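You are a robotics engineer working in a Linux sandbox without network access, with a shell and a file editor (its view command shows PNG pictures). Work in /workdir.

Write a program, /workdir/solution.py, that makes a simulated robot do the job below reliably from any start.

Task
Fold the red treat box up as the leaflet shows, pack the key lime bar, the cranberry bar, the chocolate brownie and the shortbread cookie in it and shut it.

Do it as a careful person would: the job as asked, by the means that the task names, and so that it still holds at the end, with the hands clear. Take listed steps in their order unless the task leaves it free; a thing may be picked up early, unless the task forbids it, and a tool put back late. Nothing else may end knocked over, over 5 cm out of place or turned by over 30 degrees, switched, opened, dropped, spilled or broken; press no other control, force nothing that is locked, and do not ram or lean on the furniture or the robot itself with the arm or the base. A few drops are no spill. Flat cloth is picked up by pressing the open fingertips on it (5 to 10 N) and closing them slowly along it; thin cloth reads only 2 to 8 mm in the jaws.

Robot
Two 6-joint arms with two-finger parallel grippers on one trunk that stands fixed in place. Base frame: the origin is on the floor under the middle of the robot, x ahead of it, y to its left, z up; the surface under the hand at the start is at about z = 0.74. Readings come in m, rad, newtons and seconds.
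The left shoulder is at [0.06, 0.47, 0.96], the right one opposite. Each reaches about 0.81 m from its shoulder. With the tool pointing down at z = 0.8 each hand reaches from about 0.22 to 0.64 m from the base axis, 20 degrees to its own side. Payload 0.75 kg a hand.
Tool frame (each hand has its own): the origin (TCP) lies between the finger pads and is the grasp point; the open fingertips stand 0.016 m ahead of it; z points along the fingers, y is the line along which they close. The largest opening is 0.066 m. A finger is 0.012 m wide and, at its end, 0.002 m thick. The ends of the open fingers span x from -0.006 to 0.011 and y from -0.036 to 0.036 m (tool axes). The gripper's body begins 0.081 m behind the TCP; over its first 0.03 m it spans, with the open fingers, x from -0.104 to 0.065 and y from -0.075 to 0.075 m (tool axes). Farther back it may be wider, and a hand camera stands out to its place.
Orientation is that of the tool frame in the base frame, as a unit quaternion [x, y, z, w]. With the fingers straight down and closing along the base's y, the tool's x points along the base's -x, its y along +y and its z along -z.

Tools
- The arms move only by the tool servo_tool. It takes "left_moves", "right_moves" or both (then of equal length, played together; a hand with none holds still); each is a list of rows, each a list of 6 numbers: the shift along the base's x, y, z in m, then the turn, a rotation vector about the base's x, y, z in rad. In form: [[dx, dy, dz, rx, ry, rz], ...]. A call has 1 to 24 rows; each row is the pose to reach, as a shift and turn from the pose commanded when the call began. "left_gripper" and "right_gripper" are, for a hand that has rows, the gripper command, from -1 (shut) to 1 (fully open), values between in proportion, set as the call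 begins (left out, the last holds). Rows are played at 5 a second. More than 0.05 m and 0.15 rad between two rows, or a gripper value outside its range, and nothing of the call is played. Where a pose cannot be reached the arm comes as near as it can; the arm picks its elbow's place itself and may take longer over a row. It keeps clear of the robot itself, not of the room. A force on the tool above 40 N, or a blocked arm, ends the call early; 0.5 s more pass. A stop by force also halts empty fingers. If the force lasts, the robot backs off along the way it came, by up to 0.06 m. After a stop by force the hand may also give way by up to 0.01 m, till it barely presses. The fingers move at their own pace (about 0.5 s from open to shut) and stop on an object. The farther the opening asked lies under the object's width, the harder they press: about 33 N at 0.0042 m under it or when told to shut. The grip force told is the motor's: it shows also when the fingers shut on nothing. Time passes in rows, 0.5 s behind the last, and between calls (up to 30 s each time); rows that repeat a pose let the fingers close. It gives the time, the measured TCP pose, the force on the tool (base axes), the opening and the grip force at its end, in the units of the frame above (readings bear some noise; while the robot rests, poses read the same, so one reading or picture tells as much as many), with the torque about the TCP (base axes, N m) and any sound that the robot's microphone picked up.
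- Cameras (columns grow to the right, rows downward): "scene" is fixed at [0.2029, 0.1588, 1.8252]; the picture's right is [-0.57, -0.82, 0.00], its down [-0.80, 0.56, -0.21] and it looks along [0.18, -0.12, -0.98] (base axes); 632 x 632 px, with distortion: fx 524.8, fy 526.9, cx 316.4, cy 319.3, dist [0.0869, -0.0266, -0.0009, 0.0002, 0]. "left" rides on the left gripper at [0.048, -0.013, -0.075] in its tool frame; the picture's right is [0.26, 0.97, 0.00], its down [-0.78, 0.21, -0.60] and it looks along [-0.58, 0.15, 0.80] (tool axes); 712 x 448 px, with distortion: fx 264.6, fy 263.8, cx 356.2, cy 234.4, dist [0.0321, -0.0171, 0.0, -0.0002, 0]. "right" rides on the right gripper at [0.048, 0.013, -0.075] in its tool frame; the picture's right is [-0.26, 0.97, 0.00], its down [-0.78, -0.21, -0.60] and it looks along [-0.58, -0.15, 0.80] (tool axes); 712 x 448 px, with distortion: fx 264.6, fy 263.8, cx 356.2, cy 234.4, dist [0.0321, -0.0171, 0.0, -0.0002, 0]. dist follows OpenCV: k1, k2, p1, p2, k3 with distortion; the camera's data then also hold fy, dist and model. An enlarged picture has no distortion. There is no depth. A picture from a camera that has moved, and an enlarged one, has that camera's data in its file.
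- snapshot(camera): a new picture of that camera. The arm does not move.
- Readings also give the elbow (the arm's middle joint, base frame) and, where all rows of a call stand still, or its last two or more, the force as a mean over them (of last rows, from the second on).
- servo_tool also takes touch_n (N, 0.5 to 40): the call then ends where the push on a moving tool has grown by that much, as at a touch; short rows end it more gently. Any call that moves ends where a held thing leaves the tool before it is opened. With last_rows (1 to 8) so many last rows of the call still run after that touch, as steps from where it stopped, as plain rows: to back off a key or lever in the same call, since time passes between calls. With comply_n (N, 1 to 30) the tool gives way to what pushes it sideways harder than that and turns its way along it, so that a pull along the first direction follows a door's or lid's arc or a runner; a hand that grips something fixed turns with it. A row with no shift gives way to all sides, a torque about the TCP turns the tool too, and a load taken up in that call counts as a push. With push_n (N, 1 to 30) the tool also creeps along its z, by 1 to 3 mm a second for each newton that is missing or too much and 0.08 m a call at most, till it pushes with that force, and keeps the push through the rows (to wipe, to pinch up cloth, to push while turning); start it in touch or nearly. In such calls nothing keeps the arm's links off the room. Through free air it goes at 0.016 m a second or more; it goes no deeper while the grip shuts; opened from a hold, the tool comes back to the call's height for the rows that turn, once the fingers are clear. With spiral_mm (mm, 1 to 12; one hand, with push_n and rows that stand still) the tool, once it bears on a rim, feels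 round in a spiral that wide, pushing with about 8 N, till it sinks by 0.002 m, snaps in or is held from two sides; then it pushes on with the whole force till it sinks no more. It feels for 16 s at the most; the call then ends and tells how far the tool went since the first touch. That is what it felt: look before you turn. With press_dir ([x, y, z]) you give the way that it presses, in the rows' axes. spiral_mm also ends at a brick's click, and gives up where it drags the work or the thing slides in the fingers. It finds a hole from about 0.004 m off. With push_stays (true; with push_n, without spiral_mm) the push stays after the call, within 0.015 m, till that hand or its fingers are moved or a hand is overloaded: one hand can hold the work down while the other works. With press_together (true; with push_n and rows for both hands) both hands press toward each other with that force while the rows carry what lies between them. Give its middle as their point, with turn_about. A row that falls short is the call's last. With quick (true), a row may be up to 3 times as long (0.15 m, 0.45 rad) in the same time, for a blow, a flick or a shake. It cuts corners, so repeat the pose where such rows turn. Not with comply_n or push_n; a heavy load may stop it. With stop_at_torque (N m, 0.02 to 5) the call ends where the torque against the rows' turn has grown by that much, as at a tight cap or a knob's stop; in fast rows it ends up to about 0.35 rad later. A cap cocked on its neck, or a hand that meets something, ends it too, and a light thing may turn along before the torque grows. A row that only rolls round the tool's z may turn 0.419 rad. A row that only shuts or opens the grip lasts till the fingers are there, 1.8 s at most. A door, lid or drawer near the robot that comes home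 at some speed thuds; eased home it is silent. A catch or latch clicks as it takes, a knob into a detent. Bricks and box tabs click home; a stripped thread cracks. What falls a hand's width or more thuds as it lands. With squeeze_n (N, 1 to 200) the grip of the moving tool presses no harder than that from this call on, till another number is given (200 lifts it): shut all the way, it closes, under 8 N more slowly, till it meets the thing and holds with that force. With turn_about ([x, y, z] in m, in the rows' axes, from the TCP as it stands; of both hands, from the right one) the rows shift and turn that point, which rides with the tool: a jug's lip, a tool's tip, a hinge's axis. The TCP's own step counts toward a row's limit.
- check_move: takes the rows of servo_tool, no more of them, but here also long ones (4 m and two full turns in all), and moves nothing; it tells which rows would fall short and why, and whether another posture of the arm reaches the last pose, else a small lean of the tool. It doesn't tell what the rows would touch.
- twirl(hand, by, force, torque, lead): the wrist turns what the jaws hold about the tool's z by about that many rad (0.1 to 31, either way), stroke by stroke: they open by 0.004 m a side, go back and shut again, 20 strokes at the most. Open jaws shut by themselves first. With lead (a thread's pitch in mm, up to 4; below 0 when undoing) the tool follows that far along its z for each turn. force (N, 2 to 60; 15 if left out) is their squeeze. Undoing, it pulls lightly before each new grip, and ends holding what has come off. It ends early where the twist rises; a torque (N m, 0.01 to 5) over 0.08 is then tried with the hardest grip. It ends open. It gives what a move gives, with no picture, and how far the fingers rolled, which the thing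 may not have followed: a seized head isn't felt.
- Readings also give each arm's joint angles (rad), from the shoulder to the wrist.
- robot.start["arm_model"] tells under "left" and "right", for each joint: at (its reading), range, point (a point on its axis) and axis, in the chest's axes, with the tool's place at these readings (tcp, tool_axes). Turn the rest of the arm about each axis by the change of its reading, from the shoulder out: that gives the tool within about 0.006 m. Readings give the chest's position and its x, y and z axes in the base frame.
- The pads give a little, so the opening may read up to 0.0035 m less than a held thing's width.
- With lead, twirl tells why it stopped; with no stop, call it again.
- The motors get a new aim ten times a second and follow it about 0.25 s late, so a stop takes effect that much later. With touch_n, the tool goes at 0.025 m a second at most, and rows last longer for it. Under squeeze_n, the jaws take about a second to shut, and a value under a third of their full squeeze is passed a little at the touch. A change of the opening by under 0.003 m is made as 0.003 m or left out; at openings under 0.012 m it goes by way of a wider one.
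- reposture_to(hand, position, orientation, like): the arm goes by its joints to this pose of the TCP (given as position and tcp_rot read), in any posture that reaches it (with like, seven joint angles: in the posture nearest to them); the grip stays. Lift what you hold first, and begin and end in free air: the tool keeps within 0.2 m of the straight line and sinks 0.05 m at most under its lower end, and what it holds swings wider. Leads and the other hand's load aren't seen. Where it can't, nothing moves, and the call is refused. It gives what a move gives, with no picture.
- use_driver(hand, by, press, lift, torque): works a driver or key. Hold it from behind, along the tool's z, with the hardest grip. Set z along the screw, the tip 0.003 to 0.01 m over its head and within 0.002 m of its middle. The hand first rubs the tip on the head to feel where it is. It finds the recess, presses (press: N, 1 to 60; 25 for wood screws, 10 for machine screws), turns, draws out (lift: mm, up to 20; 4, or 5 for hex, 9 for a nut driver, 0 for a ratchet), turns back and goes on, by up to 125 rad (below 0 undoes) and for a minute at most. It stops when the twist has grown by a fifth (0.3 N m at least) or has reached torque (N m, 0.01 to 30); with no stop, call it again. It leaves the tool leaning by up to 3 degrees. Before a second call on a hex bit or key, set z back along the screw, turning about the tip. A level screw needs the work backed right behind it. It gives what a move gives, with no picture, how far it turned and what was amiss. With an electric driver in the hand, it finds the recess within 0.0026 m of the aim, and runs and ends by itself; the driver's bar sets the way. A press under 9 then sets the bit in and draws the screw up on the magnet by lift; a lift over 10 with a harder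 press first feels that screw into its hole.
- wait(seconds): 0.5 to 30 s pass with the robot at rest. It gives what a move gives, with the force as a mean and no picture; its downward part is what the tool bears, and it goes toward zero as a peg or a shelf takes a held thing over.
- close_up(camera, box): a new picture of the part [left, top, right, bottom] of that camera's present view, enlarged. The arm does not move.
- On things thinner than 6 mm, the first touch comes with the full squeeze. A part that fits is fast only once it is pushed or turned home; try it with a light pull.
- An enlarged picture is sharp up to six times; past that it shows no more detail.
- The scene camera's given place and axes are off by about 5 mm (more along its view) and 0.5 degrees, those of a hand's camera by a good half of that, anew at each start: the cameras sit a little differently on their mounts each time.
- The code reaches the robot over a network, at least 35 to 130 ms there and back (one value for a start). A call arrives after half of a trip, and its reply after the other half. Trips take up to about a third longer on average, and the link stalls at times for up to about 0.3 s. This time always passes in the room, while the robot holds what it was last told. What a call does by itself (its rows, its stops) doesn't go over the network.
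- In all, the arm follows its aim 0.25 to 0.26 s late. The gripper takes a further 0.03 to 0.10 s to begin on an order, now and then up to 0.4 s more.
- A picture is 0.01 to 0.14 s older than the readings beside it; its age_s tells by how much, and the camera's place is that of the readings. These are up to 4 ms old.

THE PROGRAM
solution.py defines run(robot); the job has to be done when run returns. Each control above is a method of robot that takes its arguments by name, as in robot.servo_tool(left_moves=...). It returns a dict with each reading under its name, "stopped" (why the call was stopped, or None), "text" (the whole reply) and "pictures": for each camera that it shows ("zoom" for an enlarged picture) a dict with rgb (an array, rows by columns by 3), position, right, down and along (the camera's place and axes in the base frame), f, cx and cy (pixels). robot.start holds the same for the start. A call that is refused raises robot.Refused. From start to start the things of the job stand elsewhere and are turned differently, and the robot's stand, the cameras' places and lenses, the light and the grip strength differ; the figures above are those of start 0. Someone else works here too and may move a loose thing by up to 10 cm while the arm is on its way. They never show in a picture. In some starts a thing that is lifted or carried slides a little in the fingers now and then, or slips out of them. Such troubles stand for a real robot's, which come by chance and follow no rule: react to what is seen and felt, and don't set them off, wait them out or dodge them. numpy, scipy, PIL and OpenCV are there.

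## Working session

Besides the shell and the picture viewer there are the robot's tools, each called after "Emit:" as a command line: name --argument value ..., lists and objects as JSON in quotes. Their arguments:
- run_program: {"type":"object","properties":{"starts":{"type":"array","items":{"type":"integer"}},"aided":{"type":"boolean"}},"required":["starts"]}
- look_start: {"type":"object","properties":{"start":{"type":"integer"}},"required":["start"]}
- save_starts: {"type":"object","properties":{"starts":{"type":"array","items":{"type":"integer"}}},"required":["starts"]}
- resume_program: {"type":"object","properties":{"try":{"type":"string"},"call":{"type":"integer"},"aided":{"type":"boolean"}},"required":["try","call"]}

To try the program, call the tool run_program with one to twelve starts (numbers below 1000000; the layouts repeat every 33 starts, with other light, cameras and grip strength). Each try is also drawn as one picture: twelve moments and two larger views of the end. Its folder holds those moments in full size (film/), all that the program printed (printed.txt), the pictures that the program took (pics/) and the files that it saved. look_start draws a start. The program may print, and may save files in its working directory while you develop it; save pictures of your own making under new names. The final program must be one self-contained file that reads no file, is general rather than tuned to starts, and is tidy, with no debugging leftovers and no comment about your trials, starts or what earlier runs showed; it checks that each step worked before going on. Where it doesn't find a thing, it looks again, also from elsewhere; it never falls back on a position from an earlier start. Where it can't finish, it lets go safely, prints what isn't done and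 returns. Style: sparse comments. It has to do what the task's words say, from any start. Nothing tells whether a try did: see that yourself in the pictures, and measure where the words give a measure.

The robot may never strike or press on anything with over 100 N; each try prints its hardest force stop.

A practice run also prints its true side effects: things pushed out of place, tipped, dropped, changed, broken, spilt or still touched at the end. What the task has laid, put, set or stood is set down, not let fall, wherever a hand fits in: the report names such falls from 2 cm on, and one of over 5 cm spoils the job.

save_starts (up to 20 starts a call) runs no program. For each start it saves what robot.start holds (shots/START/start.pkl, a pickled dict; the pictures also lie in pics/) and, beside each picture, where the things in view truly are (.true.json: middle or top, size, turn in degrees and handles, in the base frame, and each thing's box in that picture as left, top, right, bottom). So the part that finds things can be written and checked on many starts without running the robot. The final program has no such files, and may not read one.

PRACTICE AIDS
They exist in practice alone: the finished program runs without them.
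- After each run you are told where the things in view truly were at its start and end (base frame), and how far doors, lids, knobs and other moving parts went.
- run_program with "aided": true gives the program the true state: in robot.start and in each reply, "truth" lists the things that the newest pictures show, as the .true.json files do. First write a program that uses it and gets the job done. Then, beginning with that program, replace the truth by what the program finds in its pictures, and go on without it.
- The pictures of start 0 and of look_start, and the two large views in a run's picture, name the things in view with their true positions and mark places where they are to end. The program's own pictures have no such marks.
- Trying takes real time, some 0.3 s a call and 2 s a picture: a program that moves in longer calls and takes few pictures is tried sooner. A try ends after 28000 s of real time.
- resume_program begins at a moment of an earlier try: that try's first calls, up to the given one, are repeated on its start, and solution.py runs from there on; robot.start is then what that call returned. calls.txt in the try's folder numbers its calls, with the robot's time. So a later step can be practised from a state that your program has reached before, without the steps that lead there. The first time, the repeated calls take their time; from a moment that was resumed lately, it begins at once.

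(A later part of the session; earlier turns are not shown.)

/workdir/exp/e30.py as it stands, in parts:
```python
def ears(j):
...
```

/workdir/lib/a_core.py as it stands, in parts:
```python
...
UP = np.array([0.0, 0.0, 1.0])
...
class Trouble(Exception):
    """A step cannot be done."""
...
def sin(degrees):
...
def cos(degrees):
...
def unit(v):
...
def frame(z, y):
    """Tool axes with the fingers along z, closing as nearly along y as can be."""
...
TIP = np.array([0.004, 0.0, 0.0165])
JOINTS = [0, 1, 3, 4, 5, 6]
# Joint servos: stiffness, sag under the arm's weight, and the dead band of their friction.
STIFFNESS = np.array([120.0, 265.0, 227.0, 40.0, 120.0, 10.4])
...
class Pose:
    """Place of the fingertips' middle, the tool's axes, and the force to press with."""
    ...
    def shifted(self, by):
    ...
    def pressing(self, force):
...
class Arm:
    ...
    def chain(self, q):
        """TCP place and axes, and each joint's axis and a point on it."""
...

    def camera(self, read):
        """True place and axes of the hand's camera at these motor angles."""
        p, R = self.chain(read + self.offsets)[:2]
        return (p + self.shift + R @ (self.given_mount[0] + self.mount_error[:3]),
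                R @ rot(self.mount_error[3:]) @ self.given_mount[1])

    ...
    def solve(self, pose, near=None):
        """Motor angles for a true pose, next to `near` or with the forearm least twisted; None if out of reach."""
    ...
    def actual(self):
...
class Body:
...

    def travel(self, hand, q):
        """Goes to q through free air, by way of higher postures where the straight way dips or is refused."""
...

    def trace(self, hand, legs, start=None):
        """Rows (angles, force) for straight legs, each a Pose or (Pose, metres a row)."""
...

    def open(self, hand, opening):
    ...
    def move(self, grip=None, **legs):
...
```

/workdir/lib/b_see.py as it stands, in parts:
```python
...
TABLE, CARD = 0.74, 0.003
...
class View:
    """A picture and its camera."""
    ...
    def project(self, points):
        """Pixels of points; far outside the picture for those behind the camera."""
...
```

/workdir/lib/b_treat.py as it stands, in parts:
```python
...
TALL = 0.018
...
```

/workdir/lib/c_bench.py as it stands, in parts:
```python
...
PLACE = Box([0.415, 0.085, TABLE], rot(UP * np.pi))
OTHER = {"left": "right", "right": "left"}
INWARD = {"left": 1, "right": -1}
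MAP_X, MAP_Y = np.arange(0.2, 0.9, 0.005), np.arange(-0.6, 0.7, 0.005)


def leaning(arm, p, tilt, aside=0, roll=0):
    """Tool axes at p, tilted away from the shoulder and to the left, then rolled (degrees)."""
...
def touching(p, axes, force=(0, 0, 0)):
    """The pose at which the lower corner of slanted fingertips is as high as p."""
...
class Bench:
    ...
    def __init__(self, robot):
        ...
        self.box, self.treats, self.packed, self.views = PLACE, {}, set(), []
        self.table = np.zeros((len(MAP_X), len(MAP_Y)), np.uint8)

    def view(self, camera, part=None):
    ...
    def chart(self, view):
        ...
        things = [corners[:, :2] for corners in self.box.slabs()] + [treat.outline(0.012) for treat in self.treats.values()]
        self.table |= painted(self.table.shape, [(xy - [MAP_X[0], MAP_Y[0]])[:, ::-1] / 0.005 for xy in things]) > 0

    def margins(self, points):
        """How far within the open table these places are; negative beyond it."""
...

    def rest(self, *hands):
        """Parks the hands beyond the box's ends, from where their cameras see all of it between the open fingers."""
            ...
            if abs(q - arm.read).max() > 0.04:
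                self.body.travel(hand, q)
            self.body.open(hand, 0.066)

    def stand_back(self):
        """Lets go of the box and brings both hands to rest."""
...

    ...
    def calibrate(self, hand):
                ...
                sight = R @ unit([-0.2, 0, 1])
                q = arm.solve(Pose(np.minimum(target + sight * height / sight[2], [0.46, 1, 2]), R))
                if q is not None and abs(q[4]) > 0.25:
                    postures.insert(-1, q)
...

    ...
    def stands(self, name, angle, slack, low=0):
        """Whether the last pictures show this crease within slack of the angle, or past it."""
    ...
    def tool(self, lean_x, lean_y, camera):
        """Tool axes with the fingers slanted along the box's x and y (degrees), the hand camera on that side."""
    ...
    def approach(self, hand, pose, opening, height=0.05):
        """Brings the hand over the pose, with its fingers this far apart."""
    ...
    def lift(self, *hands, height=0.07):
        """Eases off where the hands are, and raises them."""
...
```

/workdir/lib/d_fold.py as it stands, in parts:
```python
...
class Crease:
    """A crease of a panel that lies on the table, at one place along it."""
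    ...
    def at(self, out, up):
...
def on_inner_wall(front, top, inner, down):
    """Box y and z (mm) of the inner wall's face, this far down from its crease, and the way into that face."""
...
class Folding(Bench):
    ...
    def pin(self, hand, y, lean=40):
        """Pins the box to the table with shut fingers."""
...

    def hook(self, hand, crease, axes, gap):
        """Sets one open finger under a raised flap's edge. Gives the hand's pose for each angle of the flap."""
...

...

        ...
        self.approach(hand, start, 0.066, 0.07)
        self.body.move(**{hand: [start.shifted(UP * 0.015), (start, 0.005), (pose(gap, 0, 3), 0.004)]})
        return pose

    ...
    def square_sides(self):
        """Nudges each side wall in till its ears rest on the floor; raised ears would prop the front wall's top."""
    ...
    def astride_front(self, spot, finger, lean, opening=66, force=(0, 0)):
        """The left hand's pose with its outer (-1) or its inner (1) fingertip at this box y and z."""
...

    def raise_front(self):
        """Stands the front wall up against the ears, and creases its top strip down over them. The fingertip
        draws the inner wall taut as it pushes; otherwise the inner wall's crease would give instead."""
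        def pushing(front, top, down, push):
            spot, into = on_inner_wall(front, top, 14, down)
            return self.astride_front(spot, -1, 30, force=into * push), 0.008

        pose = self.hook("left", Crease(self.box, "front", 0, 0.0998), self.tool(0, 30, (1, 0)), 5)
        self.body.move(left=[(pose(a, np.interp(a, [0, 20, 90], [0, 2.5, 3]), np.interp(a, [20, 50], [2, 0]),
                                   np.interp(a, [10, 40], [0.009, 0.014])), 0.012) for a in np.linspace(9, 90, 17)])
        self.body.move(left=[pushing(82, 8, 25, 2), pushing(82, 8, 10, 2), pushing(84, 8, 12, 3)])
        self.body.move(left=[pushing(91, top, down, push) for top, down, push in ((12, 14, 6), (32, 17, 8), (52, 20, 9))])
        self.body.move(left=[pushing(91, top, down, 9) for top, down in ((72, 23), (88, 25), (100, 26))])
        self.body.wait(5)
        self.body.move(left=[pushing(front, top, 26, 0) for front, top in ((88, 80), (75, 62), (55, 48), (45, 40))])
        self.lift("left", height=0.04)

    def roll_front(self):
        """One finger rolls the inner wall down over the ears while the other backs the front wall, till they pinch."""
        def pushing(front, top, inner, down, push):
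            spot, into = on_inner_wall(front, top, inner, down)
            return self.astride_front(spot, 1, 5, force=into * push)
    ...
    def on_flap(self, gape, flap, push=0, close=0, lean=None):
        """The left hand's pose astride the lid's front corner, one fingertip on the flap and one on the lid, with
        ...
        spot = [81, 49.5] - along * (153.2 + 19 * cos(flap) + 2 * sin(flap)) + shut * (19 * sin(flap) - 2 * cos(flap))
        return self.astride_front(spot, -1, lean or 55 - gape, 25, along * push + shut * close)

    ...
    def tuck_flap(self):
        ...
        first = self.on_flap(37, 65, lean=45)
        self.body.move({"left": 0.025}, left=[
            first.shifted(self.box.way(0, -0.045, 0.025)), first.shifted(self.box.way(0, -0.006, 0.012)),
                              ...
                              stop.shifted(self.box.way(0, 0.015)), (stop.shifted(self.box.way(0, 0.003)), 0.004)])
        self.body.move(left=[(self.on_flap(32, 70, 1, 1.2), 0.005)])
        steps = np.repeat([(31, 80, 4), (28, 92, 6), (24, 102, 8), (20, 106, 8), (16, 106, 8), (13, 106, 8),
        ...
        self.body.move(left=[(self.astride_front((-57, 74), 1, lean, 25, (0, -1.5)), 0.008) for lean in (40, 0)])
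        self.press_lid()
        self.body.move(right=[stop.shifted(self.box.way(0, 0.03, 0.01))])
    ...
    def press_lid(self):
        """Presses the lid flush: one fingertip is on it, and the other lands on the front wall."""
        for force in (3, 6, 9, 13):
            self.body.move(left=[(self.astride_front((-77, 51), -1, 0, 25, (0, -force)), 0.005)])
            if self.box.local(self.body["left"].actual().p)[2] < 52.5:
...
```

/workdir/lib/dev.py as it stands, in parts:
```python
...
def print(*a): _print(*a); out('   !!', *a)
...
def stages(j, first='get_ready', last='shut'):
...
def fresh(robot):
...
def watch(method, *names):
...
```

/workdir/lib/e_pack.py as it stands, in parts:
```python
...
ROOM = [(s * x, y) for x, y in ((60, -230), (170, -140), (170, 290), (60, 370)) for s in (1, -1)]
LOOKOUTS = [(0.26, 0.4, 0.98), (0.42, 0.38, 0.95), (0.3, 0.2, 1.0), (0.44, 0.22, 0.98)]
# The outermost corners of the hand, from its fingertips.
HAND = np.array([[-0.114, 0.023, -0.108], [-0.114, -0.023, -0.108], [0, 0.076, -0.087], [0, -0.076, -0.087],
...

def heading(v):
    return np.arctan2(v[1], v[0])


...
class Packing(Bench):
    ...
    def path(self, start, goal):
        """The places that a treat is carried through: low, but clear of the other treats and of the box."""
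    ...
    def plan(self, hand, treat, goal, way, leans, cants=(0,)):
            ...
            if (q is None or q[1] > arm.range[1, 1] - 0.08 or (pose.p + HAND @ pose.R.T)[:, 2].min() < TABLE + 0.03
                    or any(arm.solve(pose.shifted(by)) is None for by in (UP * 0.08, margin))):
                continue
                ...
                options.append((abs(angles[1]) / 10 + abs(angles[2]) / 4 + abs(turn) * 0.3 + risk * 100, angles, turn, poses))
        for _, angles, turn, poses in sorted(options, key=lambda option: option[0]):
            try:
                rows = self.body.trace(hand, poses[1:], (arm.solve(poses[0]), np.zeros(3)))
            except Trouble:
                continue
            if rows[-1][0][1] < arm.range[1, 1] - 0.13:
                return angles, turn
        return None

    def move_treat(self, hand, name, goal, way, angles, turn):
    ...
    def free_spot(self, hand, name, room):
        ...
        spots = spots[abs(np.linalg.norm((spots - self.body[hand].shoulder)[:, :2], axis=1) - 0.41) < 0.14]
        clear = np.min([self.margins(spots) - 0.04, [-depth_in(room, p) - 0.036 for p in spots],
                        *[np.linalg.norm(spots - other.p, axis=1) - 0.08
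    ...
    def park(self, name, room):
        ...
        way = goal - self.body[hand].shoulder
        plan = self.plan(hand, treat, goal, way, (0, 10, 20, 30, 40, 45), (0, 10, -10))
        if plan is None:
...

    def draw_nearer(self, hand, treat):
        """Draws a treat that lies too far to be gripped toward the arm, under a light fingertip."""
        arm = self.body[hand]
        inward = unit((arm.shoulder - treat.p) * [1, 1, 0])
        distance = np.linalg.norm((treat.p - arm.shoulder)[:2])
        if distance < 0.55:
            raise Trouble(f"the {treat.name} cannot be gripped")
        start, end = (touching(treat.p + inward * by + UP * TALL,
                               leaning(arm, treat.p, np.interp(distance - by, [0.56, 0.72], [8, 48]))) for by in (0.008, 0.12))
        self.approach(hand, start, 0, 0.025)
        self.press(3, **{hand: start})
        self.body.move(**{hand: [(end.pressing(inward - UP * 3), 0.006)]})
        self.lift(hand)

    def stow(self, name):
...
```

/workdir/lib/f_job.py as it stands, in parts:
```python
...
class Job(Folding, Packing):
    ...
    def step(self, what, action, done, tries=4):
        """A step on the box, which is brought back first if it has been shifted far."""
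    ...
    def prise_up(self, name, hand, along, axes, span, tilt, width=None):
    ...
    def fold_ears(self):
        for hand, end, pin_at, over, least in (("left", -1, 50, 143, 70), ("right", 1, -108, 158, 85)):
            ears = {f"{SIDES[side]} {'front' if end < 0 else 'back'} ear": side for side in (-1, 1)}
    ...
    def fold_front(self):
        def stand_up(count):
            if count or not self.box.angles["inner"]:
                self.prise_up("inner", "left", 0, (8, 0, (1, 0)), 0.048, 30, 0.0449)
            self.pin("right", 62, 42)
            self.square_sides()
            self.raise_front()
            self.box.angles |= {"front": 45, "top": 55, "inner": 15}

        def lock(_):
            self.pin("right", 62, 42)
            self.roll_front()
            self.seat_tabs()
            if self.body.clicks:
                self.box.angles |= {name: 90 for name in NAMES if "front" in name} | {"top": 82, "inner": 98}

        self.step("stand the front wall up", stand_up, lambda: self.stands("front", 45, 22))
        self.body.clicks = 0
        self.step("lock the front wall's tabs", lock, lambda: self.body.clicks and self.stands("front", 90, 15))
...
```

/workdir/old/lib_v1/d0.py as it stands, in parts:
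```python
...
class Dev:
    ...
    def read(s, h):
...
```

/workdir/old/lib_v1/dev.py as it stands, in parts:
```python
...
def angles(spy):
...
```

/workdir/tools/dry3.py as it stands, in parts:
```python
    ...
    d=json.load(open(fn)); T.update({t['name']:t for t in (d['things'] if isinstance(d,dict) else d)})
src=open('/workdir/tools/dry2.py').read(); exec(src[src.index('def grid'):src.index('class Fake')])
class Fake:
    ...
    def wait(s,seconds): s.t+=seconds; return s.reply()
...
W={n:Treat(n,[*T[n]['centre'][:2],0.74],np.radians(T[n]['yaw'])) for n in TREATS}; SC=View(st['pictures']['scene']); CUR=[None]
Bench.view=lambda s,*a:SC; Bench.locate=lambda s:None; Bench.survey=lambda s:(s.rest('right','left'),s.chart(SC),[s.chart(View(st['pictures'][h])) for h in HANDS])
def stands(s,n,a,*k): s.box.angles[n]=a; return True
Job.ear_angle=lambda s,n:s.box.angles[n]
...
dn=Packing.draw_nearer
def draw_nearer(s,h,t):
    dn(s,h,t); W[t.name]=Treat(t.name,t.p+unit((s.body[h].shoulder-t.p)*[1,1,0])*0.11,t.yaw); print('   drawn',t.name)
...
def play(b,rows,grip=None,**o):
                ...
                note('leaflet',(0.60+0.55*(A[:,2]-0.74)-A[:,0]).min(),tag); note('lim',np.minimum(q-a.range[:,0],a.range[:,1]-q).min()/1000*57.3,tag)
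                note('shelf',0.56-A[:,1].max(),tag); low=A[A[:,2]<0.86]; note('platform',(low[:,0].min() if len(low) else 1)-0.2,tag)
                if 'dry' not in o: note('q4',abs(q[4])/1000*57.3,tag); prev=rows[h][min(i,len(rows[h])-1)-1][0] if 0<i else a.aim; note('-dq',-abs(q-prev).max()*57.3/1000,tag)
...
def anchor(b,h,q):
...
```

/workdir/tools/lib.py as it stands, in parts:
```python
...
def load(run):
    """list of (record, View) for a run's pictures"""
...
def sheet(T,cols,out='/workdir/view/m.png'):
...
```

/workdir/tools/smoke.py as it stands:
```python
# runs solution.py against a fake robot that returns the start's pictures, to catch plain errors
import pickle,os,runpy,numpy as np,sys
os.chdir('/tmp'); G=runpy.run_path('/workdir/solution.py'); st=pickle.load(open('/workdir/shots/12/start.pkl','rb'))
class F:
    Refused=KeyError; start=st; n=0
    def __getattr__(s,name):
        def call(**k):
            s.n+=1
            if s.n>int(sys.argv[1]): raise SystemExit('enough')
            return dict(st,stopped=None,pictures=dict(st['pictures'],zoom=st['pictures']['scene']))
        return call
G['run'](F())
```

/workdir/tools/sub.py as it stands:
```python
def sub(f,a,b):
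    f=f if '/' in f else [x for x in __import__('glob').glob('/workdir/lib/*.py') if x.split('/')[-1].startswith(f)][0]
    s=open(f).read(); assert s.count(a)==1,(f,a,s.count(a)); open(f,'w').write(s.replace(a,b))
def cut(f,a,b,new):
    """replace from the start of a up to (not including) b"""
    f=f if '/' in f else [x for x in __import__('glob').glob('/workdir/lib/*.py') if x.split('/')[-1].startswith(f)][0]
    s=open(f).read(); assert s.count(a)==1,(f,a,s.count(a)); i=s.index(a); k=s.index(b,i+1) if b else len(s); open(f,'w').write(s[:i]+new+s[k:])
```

```bash
cd /workdir
cat > /tmp/p.py <<'E'
import sys; sys.path.insert(0,'/workdir/tools')
from sub import *
# core: hand outline, travel moves to Bench
sub('a_','''JOINTS = [0, 1, 3, 4, 5, 6]
''','''# The outermost corners of the hand and its wrist, from the fingertips.
HAND = np.array([[x, s * y, z] for s in (1, -1) for x, y, z in (
    (-0.114, 0.023, -0.108), (-0.114, 0.023, -0.153), (-0.02, 0.076, -0.087), (0.018, 0.076, -0.087), (0, 0.076, -0.114),
    (0.06, 0.025, -0.088), (0.06, 0.025, -0.108), (-0.032, 0.035, -0.23), (0.032, 0.035, -0.23), (0, 0.06, -0.05))])
JOINTS = [0, 1, 3, 4, 5, 6]
''')
sub('a_','''    def camera(self, read):
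''','''    def corners(self, read):
        """Points on the outside of the hand, and along the forearm's left side."""
        p, R, _, points = self.chain(read + self.offsets)
        return np.vstack([p + (HAND + TIP) @ R.T, np.linspace(points[2], points[3], 12) + [0, 0.03, 0]]) + self.shift

    def camera(self, read):
''')
cut('a_','    def travel(self, hand, q):','    def trace(','')
cut('e_',"# The outermost corners of the hand, from its fingertips.","\n\ndef heading","")
sub('e_','(0.42, 0.38, 0.95)','(0.42, 0.31, 0.95)')
sub('c_','''        self.table = np.zeros((len(MAP_X), len(MAP_Y)), np.uint8)
''','''        self.table, self.edge = np.zeros((len(MAP_X), len(MAP_Y)), np.uint8), 0.43
''')
sub('c_','''for xy in things]) > 0
''','''for xy in things]) > 0
        self.edge = MAP_Y[self.table[abs(MAP_X - 0.5) < 0.1].mean(0) > 0.75].max(initial=self.edge)
''')
cut('c_','    def rest(self, *hands):','    def stand_back','''    def intrusion(self, hand, q):
        """How much too near the arm comes to the tall furniture that stands at the table's left edge."""
        corners = self.body[hand].corners(q)
        return max(np.minimum(corners[:, 0] - 0.38, corners[:, 1] - self.edge + 0.02).max(), 0)

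    def travel(self, hand, q):
        """Goes to q through free air: straight, or by way of postures that are higher and farther from the left edge."""
        arm, ways = self.body[hand], []
        if self.intrusion(hand, arm.read) > 0.008:
            here = arm.actual()
            self.body.move(**{hand: [(here.shifted([-0.04, min(0.29 - here.p[1], 0), 0]), 0.02)]})
        for rise, swing in ((0, 0), (0.1, 0), (0.1, 0.12), (0.2, 0), (0.2, 0.25), (0.3, 0), (0.3, 0.35), (0.45, 0), (0.45, 0.35)):
            by = np.array([-swing * arm.sense, -rise, 0, 0, 0, 0])
            way = [arm.read, arm.read + by, q + by, q] if rise else [arm.read, q]
            postures = np.vstack([np.linspace(a, b, 12) for a, b in zip(way, way[1:])])
            fault = sum(max(max(values) - max(values[0], values[-1]) - 0.008, 0) for values in (
                [-arm.pose(posture).p[2] for posture in postures], [self.intrusion(hand, posture) for posture in postures]))
            ways.append((fault, way))
        for fault, way in sorted(ways, key=lambda pair: pair[0]):
            if fault < 0.008:
                try:
                    for goal in way[1:]:
                        self.body.anchor(hand, goal)
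                    return
                except Refusal:
                    pass
        raise Trouble(f"the {hand} arm finds no way")

    def rest(self, *hands):
        """Parks the hands beyond the box's ends, from where their cameras see all of it between the open fingers."""
        for hand in hands:
            arm, (x, y, lean) = self.body[hand], RESTS[hand]
            q = arm.solve(Pose(PLACE.at(x, y, 210), frame(PLACE.way(0, sin(lean), -cos(lean)), PLACE.way(-INWARD[hand], 0))))
            if abs(q - arm.read).max() > 0.04:
                self.travel(hand, q)
            self.body.open(hand, 0.066)

''')
sub('c_','''INWARD = {"left": 1, "right": -1}
''','''INWARD = {"left": 1, "right": -1}
RESTS = {"left": (15, -250, -12), "right": (0, 445, 0)}
''')
s=open('/workdir/lib/c_bench.py').read().replace('self.body.travel(','self.travel('); open('/workdir/lib/c_bench.py','w').write(s)
sub('c_','if q is not None and abs(q[4]) > 0.25:','if q is not None and abs(q[4]) > 0.25 and not self.intrusion(hand, q):')
# plan: hard limit
cut('e_','''        for _, angles, turn, poses in sorted(options''','        return None\n','''        for _, angles, turn, poses in sorted(options, key=lambda option: option[0]):
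            try:
                rows = self.body.trace(hand, poses[1:], (arm.solve(poses[0]), np.zeros(3)))
            except Trouble:
                continue
            if rows[-1][0][1] < arm.range[1, 1] - 0.13 and not any(self.intrusion(hand, q) for q, _ in rows):
                return angles, turn
''')
sub('e_','''                    or any(arm.solve(pose.shifted(by)) is None for by in (UP * 0.08, margin))):''','''                    or self.intrusion(hand, q) or any(arm.solve(pose.shifted(by)) is None for by in (UP * 0.08, margin))):''')
cut('e_','    def draw_nearer(','        self.approach(hand, start, 0, 0.025)','''    def draw_nearer(self, hand, treat):
        """Draws a treat that lies too far or too near the furniture into the open, under a light fingertip."""
        arm = self.body[hand]
        inward = ([0.34, 0.31 * INWARD[hand], TABLE] - treat.p) * [1, 1, 0]
        inward *= min(0.12 / np.linalg.norm(inward), 1)
        for aside, roll in product((0, 15, 30, 40), (0, 90 * INWARD[hand])):
            start, end = (touching(p + UP * TALL, leaning(arm, p, np.interp(np.linalg.norm((p - arm.shoulder)[:2]), [0.56, 0.72], [8, 48]),
                                                          aside, roll)) for p in (treat.p + unit(inward) * 0.008, treat.p + inward))
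            q = arm.solve(start)
            if q is not None and not self.intrusion(hand, q):
                break
        else:
            raise Trouble(f"the {treat.name} cannot be reached")
''')
sub('e_','end.pressing(inward - UP * 3)','end.pressing(unit(inward) - UP * 3)')
sub('e_','(0, 10, 20, 30, 40, 45), (0, 10, -10))','(0, 10, 20, 30, 40, 45), (0, 10, -10, 20, -20))')
# front
sub('d_','def hook(self, hand, crease, axes, gap):','def hook(self, hand, crease, axes, gap, push=3):')
sub('d_','(pose(gap, 0, 3), 0.004)','(pose(gap, 0, push), 0.004)')
cut('d_','    def raise_front(self):','        self.body.move(left=[pushing(91, top, down, push) for top','''    def raise_front(self):
        """Swings the front wall up against the ears."""
        pose = self.hook("left", Crease(self.box, "front", 0, 0.0998), self.tool(0, 38, (1, 0)), 5, 6)
        self.body.move(left=[(pose(a, np.interp(a, [0, 20, 90], [0, 2.5, 3]), np.interp(a, [9, 20, 50], [5, 2, 0]),
                                   np.interp(a, [10, 40], [0.009, 0.014])), 0.012) for a in np.linspace(9, 94, 18)])
        self.body.wait(3)
        self.body.move(left=[(pose(a), 0.02) for a in np.linspace(85, 35, 6)])
        self.lift("left")

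    def crease_top(self):
        """Bends the front wall's top strip down over the ears. The fingertip draws the inner wall taut as it pushes;
        otherwise the inner wall's crease would give instead."""
        def pushing(front, top, down, push):
            spot, into = on_inner_wall(front, top, 14, down)
            return self.astride_front(spot, -1, 30, force=into * push), 0.008

        start = self.astride_front((-175, 50), -1, 30)
        self.approach("left", start, 0.066)
        self.body.move(left=[start, *[pushing(front, 4, 30, 1.5) for front in (45, 58, 70)],
                             pushing(82, 8, 25, 2), pushing(82, 8, 10, 2), pushing(84, 8, 12, 3)])
''')
sub('f_','("left", -1, 50, 143, 70)','("left", -1, 50, 152, 78)')
cut('f_','        def stand_up(count):','        def lock(_):','''        def stand_up(count):
            if count == 2 or not self.box.angles["inner"]:
                self.prise_up("inner", "left", 0, (8, 0, (1, 0)), 0.048, 30, 0.0449)
            self.pin("right", 62, 42)
            self.raise_front()

        def crease(_):
            self.pin("right", 62, 42)
            self.square_sides()
            self.crease_top()
            self.box.angles |= {"front": 50, "top": 55, "inner": 15}

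''')
sub('f_','''lambda: self.stands("front", 45, 22))
''','''lambda: self.stands("front", 45, 20))
        self.step("crease the front wall's top", crease, lambda: self.box.angles["top"])
''')
# tuck
sub('d_','lean or 55 - gape, 25, along','lean or 40 - gape, 32, along')
sub('d_','self.body.move({"left": 0.025}, left=[','self.body.move({"left": 0.032}, left=[')
cut('d_','''        self.body.move(left=[(self.on_flap(32, 70, 1, 1.2), 0.005)])''','        self.press_lid()','''        for force in (8, 11, 14):
            self.body.move(left=[(self.on_flap(32, 70, 1, 1.2), 0.005)])
            steps = np.repeat([(31, 80, 0.5), (28, 92, 0.75), (24, 102, 1), (20, 106, 1), (16, 106, 1), (13, 106, 1),
                               (10, 106, 1), (10, 106, 1), (10, 100, 0.5), (10, 96, 0), (10, 92, 0)], 2, 0) * [1, 1, force]
            self.body.move(left=[(self.on_flap(gape, flap, push, 0.8), 0.1) for gape, flap, push in steps],
                           right=[(stop.pressing(self.box.way(0, -push * cos(gape))), 0.1) for gape, _, push in steps])
            # A flap that has stayed outside the front wall keeps the hand back.
            if (self.body["left"].goal().p - self.body["left"].actual().p) @ self.box.way(0, 1) < 0.005:
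                break
            self.body.move(left=[(self.on_flap(gape, 65, 0, 0.8), 0.008) for gape in (12, 22, 32)])
        else:
            raise Trouble("the flap does not go in")
        self.body.move(left=[(self.astride_front((y, 74), 1, lean, 32, (0, -1.5)), 0.008) for y, lean in ((-47, 25), (-50, 0))])
''')
sub('d_','self.astride_front((-77, 51), -1, 0, 25, (0, -force))','self.astride_front((-77, 51), -1, 0, 32, (0, -force))')
E
python3 /tmp/p.py; sed -i "s/note('shelf',0.56-A\[:,1\].max(),tag)/B_=np.vstack([A,fore+[0,0.03,0]]); note('shelf',np.maximum(0.41-B_[:,0],(j.edge if DYN else 0.44)-B_[:,1]).min(),tag)/; s/^M={}; /DYN=os.environ.get('DYN'); M={}; /" tools/dry3.py
cat > exp/full.py <<'E'
for m in ('raise_front', 'crease_top'): watch(m, 'front', 'top', 'inner', 'near side', 'far side')
for m in ('tuck_flap',): watch(m, 'back', 'lid', 'flap')
def run(robot): stages(fresh(robot))
E
./mk; python3 tools/dry3.py 2; DYN=1 python3 tools/dry3.py 16
```

```text
   move right sho [ 0.557 -0.223] [ 0.57 -0.28] (300, 0, 0) 13
2 get_ready 106s shelf=-14[rest<<lambda>] q4=10[press<drag_box]
2 fold_sides 118s platform=6[hook<overfold]
2 fold_ears 100s 
2 fold_front 137s hands=28[lift<seat_tabs]
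2 fold_lid 181s platform=18[hook<overfold]
2 fold_back 54s 
   move left key [0.58  0.328] [0.453 0.113] (180, 0, 0) -17
   drawn cranberry bar
   move left cra [0.343 0.422] [0.34 0.42] (180, 30, 10) -78
   move left cra [0.34 0.42] [0.377 0.113] (0, 8, 0) -80
   move left cho [0.677 0.378] [0.59 0.38] (180, 10, 10) 30
   move left cho [0.59 0.38] [0.449 0.048] (270, 0, 0) 10
   move right sho [ 0.57 -0.28] [0.382 0.046] (300, 15, 0) 130
2 pack 163s shelf=-13[press<draw_nearer] -dq=-36[lift<stand_back]
2 shut 47s box=0[tuck_flap<action]
   move right sho [ 0.597 -0.221] [ 0.57 -0.28] (0, 10, 0) 5
16 get_ready 118s shelf=13[rest<<lambda>] platform=16[calibrate<<lambda>] q4=9[press<drag_box]
16 fold_sides 118s platform=6[hook<overfold]
16 fold_ears 100s 
16 fold_front 137s hands=28[lift<seat_tabs]
16 fold_lid 181s platform=18[hook<overfold]
16 fold_back 54s 
   move left key [0.355 0.351] [0.453 0.113] (180, 0, 0) -63
   move left cra [0.52  0.352] [0.377 0.113] (0, 0, 0) -17
   move left cho [0.462 0.434] [0.46 0.43] (270, 0, 20) -7
   move left cho [0.46 0.43] [0.46 0.43] (0, 0, 20) 0
   move left cho [0.46 0.43] [0.46 0.43] (0, 0, 20) 0
   move left cho [0.46 0.43] [0.46 0.43] (0, 0, 20) 0
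   move left cho [0.46 0.43] [0.46 0.43] (0, 0, 20) 0
   move left cho [0.46 0.43] [0.46 0.43] (0, 0, 20) 0
   move left cho [0.46 0.43] [0.46 0.43] (0, 0, 20) 0
   move left cho [0.46 0.43] [0.46 0.43] (0, 0, 20) 0
TROUBLE could not pack the chocolate brownie
16 pack 186s 
16 shut 47s box=0[tuck_flap<action]
```

```bash
cd /workdir; cat > /tmp/p.py <<'E'
import sys; sys.path.insert(0,'/workdir/tools')
from sub import *
sub('e_','clear = np.min([self.margins(spots) - 0.04, [','clear = np.min([self.margins(spots) - 0.04, self.edge - 0.1 - spots[:, 1], [')
sub('/workdir/tools/dry3.py',"Bench.survey=lambda s:(s.rest('right','left'),","Bench.survey=lambda s:(s.rest('right','left'),paint(s),")
sub('/workdir/tools/dry3.py',"def stands(s,n,a,*k)","def paint(s): s.table[np.ix_((MAP_X>0.3)&(MAP_X<0.6),(MAP_Y>-0.46)&(MAP_Y<float(os.environ.get('EDGE',{3:0.6,7:0.6,18:0.555,16:0.5,19:0.52}.get(S,0.48)))))]=1\ndef stands(s,n,a,*k)")
E
python3 /tmp/p.py; nproc; for s in $(seq 0 19); do (DYN=1 python3 tools/dry3.py $s get_ready fold pack > /tmp/d$s.txt 2>&1 &) ; if (( s % 4 == 3 )); then sleep 25; fi; done; sleep 20; for s in $(seq 0 19); do cat /tmp/d$s.txt | sed 's/   move //; s/left/L/; s/right/R/' | tr '\n' ';' | sed 's/  */ /g; s/\[[-0-9. ]*\] //g; s/\[[-0-9. ]*\]//g' | cut -c1-420; echo; done
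```

```text
2
0 get_ready 98s shelf=-18[rest<<lambda>] platform=19[calibrate<<lambda>];L key (180, 0, 0) -31;L cra (180, 0, 0) -35;L cho (270, 8, 0) -21;R sho (300, 15, 0) 107;0 pack 97s lim=8[move_treat<move_treat] q4=13[move_treat<move_treat];

1 get_ready 90s q4=15[lift<drag_box]; drawn key lime bar;L key (180, 0, -10) -81;L key (0, 0, 0) -73;L cra (180, 0, 0) -41;L cho (180, 30, 0) -106;L cho (270, 0, 0) 12;R sho (330, 15, 0) 8;1 pack 156s q4=11[move_treat<move_treat] -dq=-21[move_treat<move_treat];

R sho (300, 0, 0) 13;2 get_ready 106s shelf=-20[rest<<lambda>] q4=10[press<drag_box];L key (180, 0, 0) -17;L cra (180, 30, 10) -84;L cra (0, 0, 0) -74;L cho (180, 10, 10) 28;L cho (270, 0, 0) 12;R sho (60, 15, 0) 10;2 pack 134s q4=12[move_treat<move_treat];

R sho (210, 0, 0) 0;3 get_ready 112s q4=15[drag_box<<lambda>];L key (0, 0, 0) 19;L cra (180, 10, 10) -14;L cra (0, 0, 0) -91;L cho (0, 0, 0) 1;R sho (60, 15, 0) 9;3 pack 116s ;

L key (0, 0, 0) -59;4 get_ready 114s lim=4[calibrate<<lambda>] q4=15[press<drag_box];L key (0, 0, 0) -76;L cra (180, 0, 0) -80;L cho (180, 0, 0) 24;R sho (210, 15, 0) -2;4 pack 95s ;

L key (180, 0, 0) -89;5 get_ready 119s ;L key (0, 0, 0) -73;L cra (180, 20, 20) 55;L cra (0, 0, 0) -69;L cho (0, 8, 0) -76;R sho (120, 15, 0) 3;5 pack 117s ;

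R sho (90, 0, 0) 4;6 get_ready 113s platform=14[calibrate<<lambda>] q4=15[drag_box<<lambda>];L key (0, 0, 0) -62;L cra (0, 0, 0) -68;L cho (90, 0, 0) -25;R sho (60, 15, 0) 10;6 pack 97s ;

R sho (0, 0, 0) -7;7 get_ready 106s lim=4[calibrate<<lambda>] platform=17[calibrate<<lambda>];L key (180, 0, 0) -39;L cra (180, 0, 0) 29;L cho (180, 0, 0) 27;R sho (60, 15, 0) 11;7 pack 98s ;

L cra (180, 0, 0) 49;L cho (0, 0, 0) 8;8 get_ready 142s shelf=-15[rest<<lambda>] q4=14[press<drag_box];L key (0, 22, 0) -228;L cra (0, 0, 0) -76;L cho (270, 0, 0) 18;R sho (30, 15, 0) 1;8 pack 109s ;

R sho (330, 0, 0) -7;9 get_ready 106s lim=4[calibrate<<lambda>] shelf=-3[rest<<lambda>] platform=4[calibrate<<lambda>] q4=15[lift<drag_box];L key (0, 0, 0) -44;L cra (0, 0, 0) -74;L cho (90, 15, 0) -117;R sho (60, 15, 0) 12;9 pack 96s ;

10 get_ready 94s q4=12[press<drag_box];L key (180, 15, 0) -102;L cra (180, 0, 0) -81;L cho (270, 20, 10) -41;L cho (270, 0, 0) 12;R sho (270, 15, 0) 97;10 pack 121s ;

11 get_ready 94s platform=3[calibrate<<lambda>] q4=11[press<drag_box];L key (0, 30, 10) 1;L key (0, 0, 0) -66;L cra (180, 0, 0) 63;L cho (270, 0, 0) 14;R sho (270, 15, 0) 53;11 pack 118s ;

L key (180, 0, 0) 2;L cra (180, 0, 0) -90;12 get_ready 139s q4=15[lift<drag_box];L key (0, 0, 0) -68;L cra (0, 0, 0) -75;L cho (180, 0, 0) -18;R sho (300, 15, 0) 9;12 pack 97s ;

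R sho (90, 0, 0) -8;13 get_ready 104s shelf=-27[rest<<lambda>];L key (180, 0, 0) -39;L cra (0, 22, 0) -137;L cho (0, 40, 0) -15;L cho (270, 0, 0) 26;R sho (60, 15, 0) 9;13 pack 120s q4=0[move_treat<move_treat] -dq=-48[move_treat<move_treat];

R sho (300, 0, 0) -1;14 get_ready 120s platform=-10[calibrate<<lambda>];L key (0, 0, 0) -10;L cra (180, 0, 0) 42;L cho (180, 0, 0) 10;R sho (60, 15, 0) 10;14 pack 95s ;

L key (0, 0, 0) -82;15 get_ready 113s platform=18[calibrate<<lambda>] q4=14[press<drag_box];L key (0, 0, 0) -73;L cra (180, 0, 0) 34;L cho (90, 20, 10) 42;L cho (270, 0, 0) 18;R sho (270, 15, 0) -12;15 pack 115s lim=8[move_treat<move_treat];

R sho (0, 10, 0) 5;16 get_ready 118s shelf=13[rest<<lambda>] platform=16[calibrate<<lambda>] q4=9[press<drag_box];L key (180, 0, 0) -63;L cra (0, 0, 0) -17;L cho (270, 0, 20) -14;L cho (270, 0, 0) 13;R sho (60, 15, 0) 10;16 pack 114s ;

17 get_ready 99s q4=15[drag_box<<lambda>];L key (0, 0, 0) 76;L cra (0, 0, 0) -27;L cho (270, 15, 0) -81;R sho (210, 15, 0) -9;17 pack 97s ;

R sho (300, 0, 0) -14;18 get_ready 105s shelf=-7[rest<<lambda>] q4=11[press<drag_box];L key (0, 0, 0) 54;L cra (0, 0, 0) 79;L cho (90, 0, 0) 57;R sho (60, 15, 0) 10;18 pack 98s platform=10[move_treat<move_treat];

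19 get_ready 89s ;L key (0, 22, 0) -120;L cra (0, 0, 0) -82;L cho (0, 0, 0) -8;R sho (150, 15, 0) -13;19 pack 100s ;
```

```bash
cd /workdir; cat > /tmp/e.py <<'E'
import sys; sys.path.insert(0,'/workdir/tools')
from lib import *
T=[]
for s in (7,11,14,17,19,9):
    v=View(pickle.load(open(f'/workdir/shots/{s}/start.pkl','rb'))['pictures']['scene']); im=v.picture['rgb'][...,::-1].copy()
    for x,z,c in ((0.2,0.833,(0,255,255)),(0.15,0.833,(255,255,0)),(0.2,0.74,(0,255,0))):
        cv2.polylines(im,[v.project([[x,y,z] for y in np.linspace(-0.5,0.5,20)]).astype(np.int32)],False,c,1)
    print(s,v.p); T.append(cv2.resize(im,(420,420)))
sheet(T,3)
E
python3 /tmp/e.py
```

```text
7 [ 0.1666 -0.1922  1.7526]
11 [0.0719 0.2459 2.1467]
14 [0.0973 0.1844 1.7486]
17 [0.1892 0.1318 1.8035]
19 [0.275  0.3912 1.7312]
9 [0.2335 0.1586 1.7537]
```

View /workdir/view/m.png

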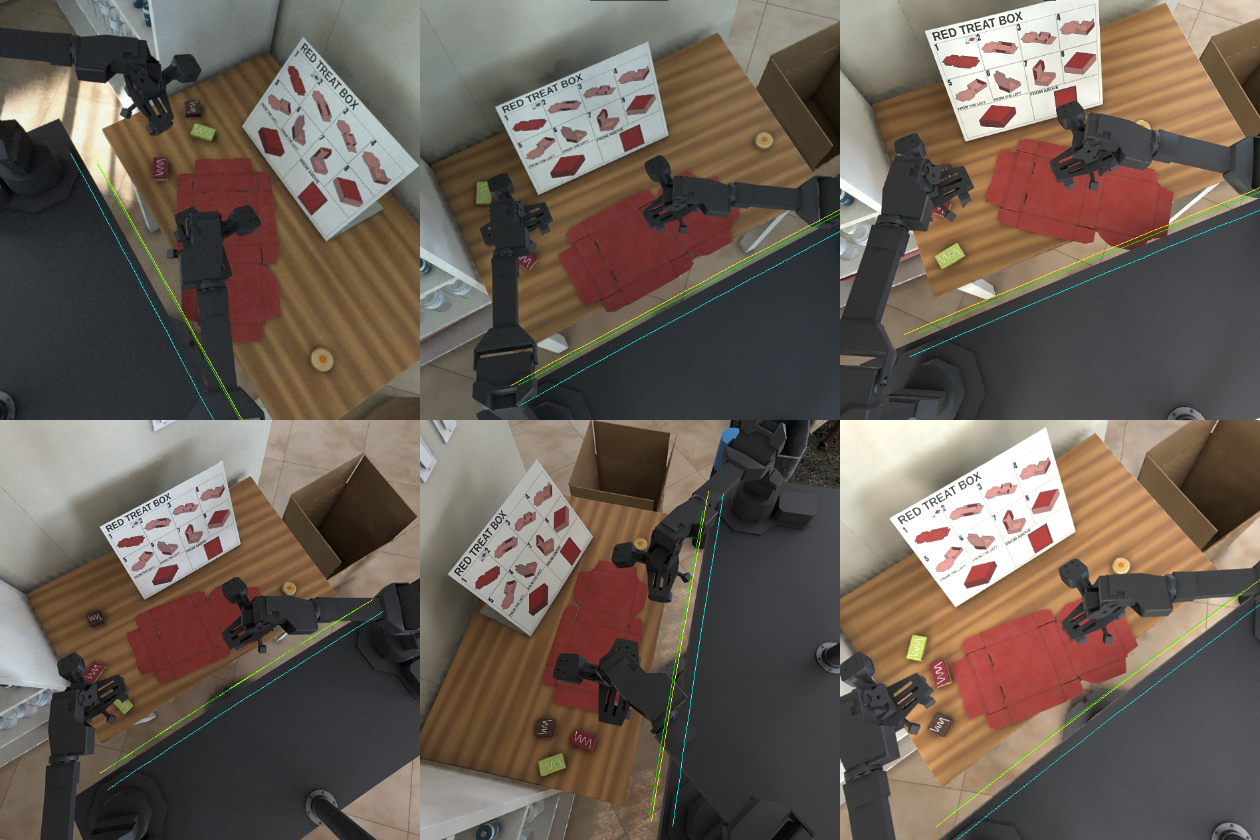

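```bash
cd /workdir; cat > /tmp/p.py <<'E'
import sys; sys.path.insert(0,'/workdir/tools')
from sub import *
sub('c_','np.minimum(target + sight * height / sight[2], [0.46, 1, 2])','np.clip(target + sight * height / sight[2], [0.33, -1, 0], [0.46, 1, 2])')
sub('e_','and not any(self.intrusion(hand, q) for q, _ in rows):','and not any(self.intrusion(hand, q) or abs(q[4]) < 0.15 for q, _ in rows):')
sub('/workdir/tools/dry3.py',"else 1)-0.2,tag)","else 1)-0.17,tag)")
E
python3 /tmp/p.py; (DYN=1 python3 tools/dry3.py 13 get_ready fold pack | tail -7) & DYN=1 python3 tools/dry3.py 14 get_ready; wait; RETRY=1 python3 tools/dry3.py 19 get_ready fold_sides fold_ears fold_front; ./mk exp/full.py && python3 tools/smoke.py 30
```

```text
   move right sho [ 0.495 -0.264] [ 0.54 -0.3 ] (300, 0, 0) -1
14 get_ready 120s 
13 get_ready 104s shelf=-27[rest<<lambda>]
   move left key [0.416 0.394] [0.453 0.113] (180, 0, 0) -39
   move left cra [0.659 0.356] [0.377 0.113] (0, 22, 0) -137
   move left cho [0.645 0.135] [0.55 0.23] (0, 30, -10) -15
   move left cho [0.55 0.23] [0.449 0.048] (270, 0, 0) 26
   move right sho [ 0.4  -0.34] [0.382 0.046] (60, 15, 0) 9
13 pack 120s 
19 get_ready 89s 
19 fold_sides 118s 
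19 fold_ears 100s 
19 fold_front 161s hands=28[lift<seat_tabs]
enough
```

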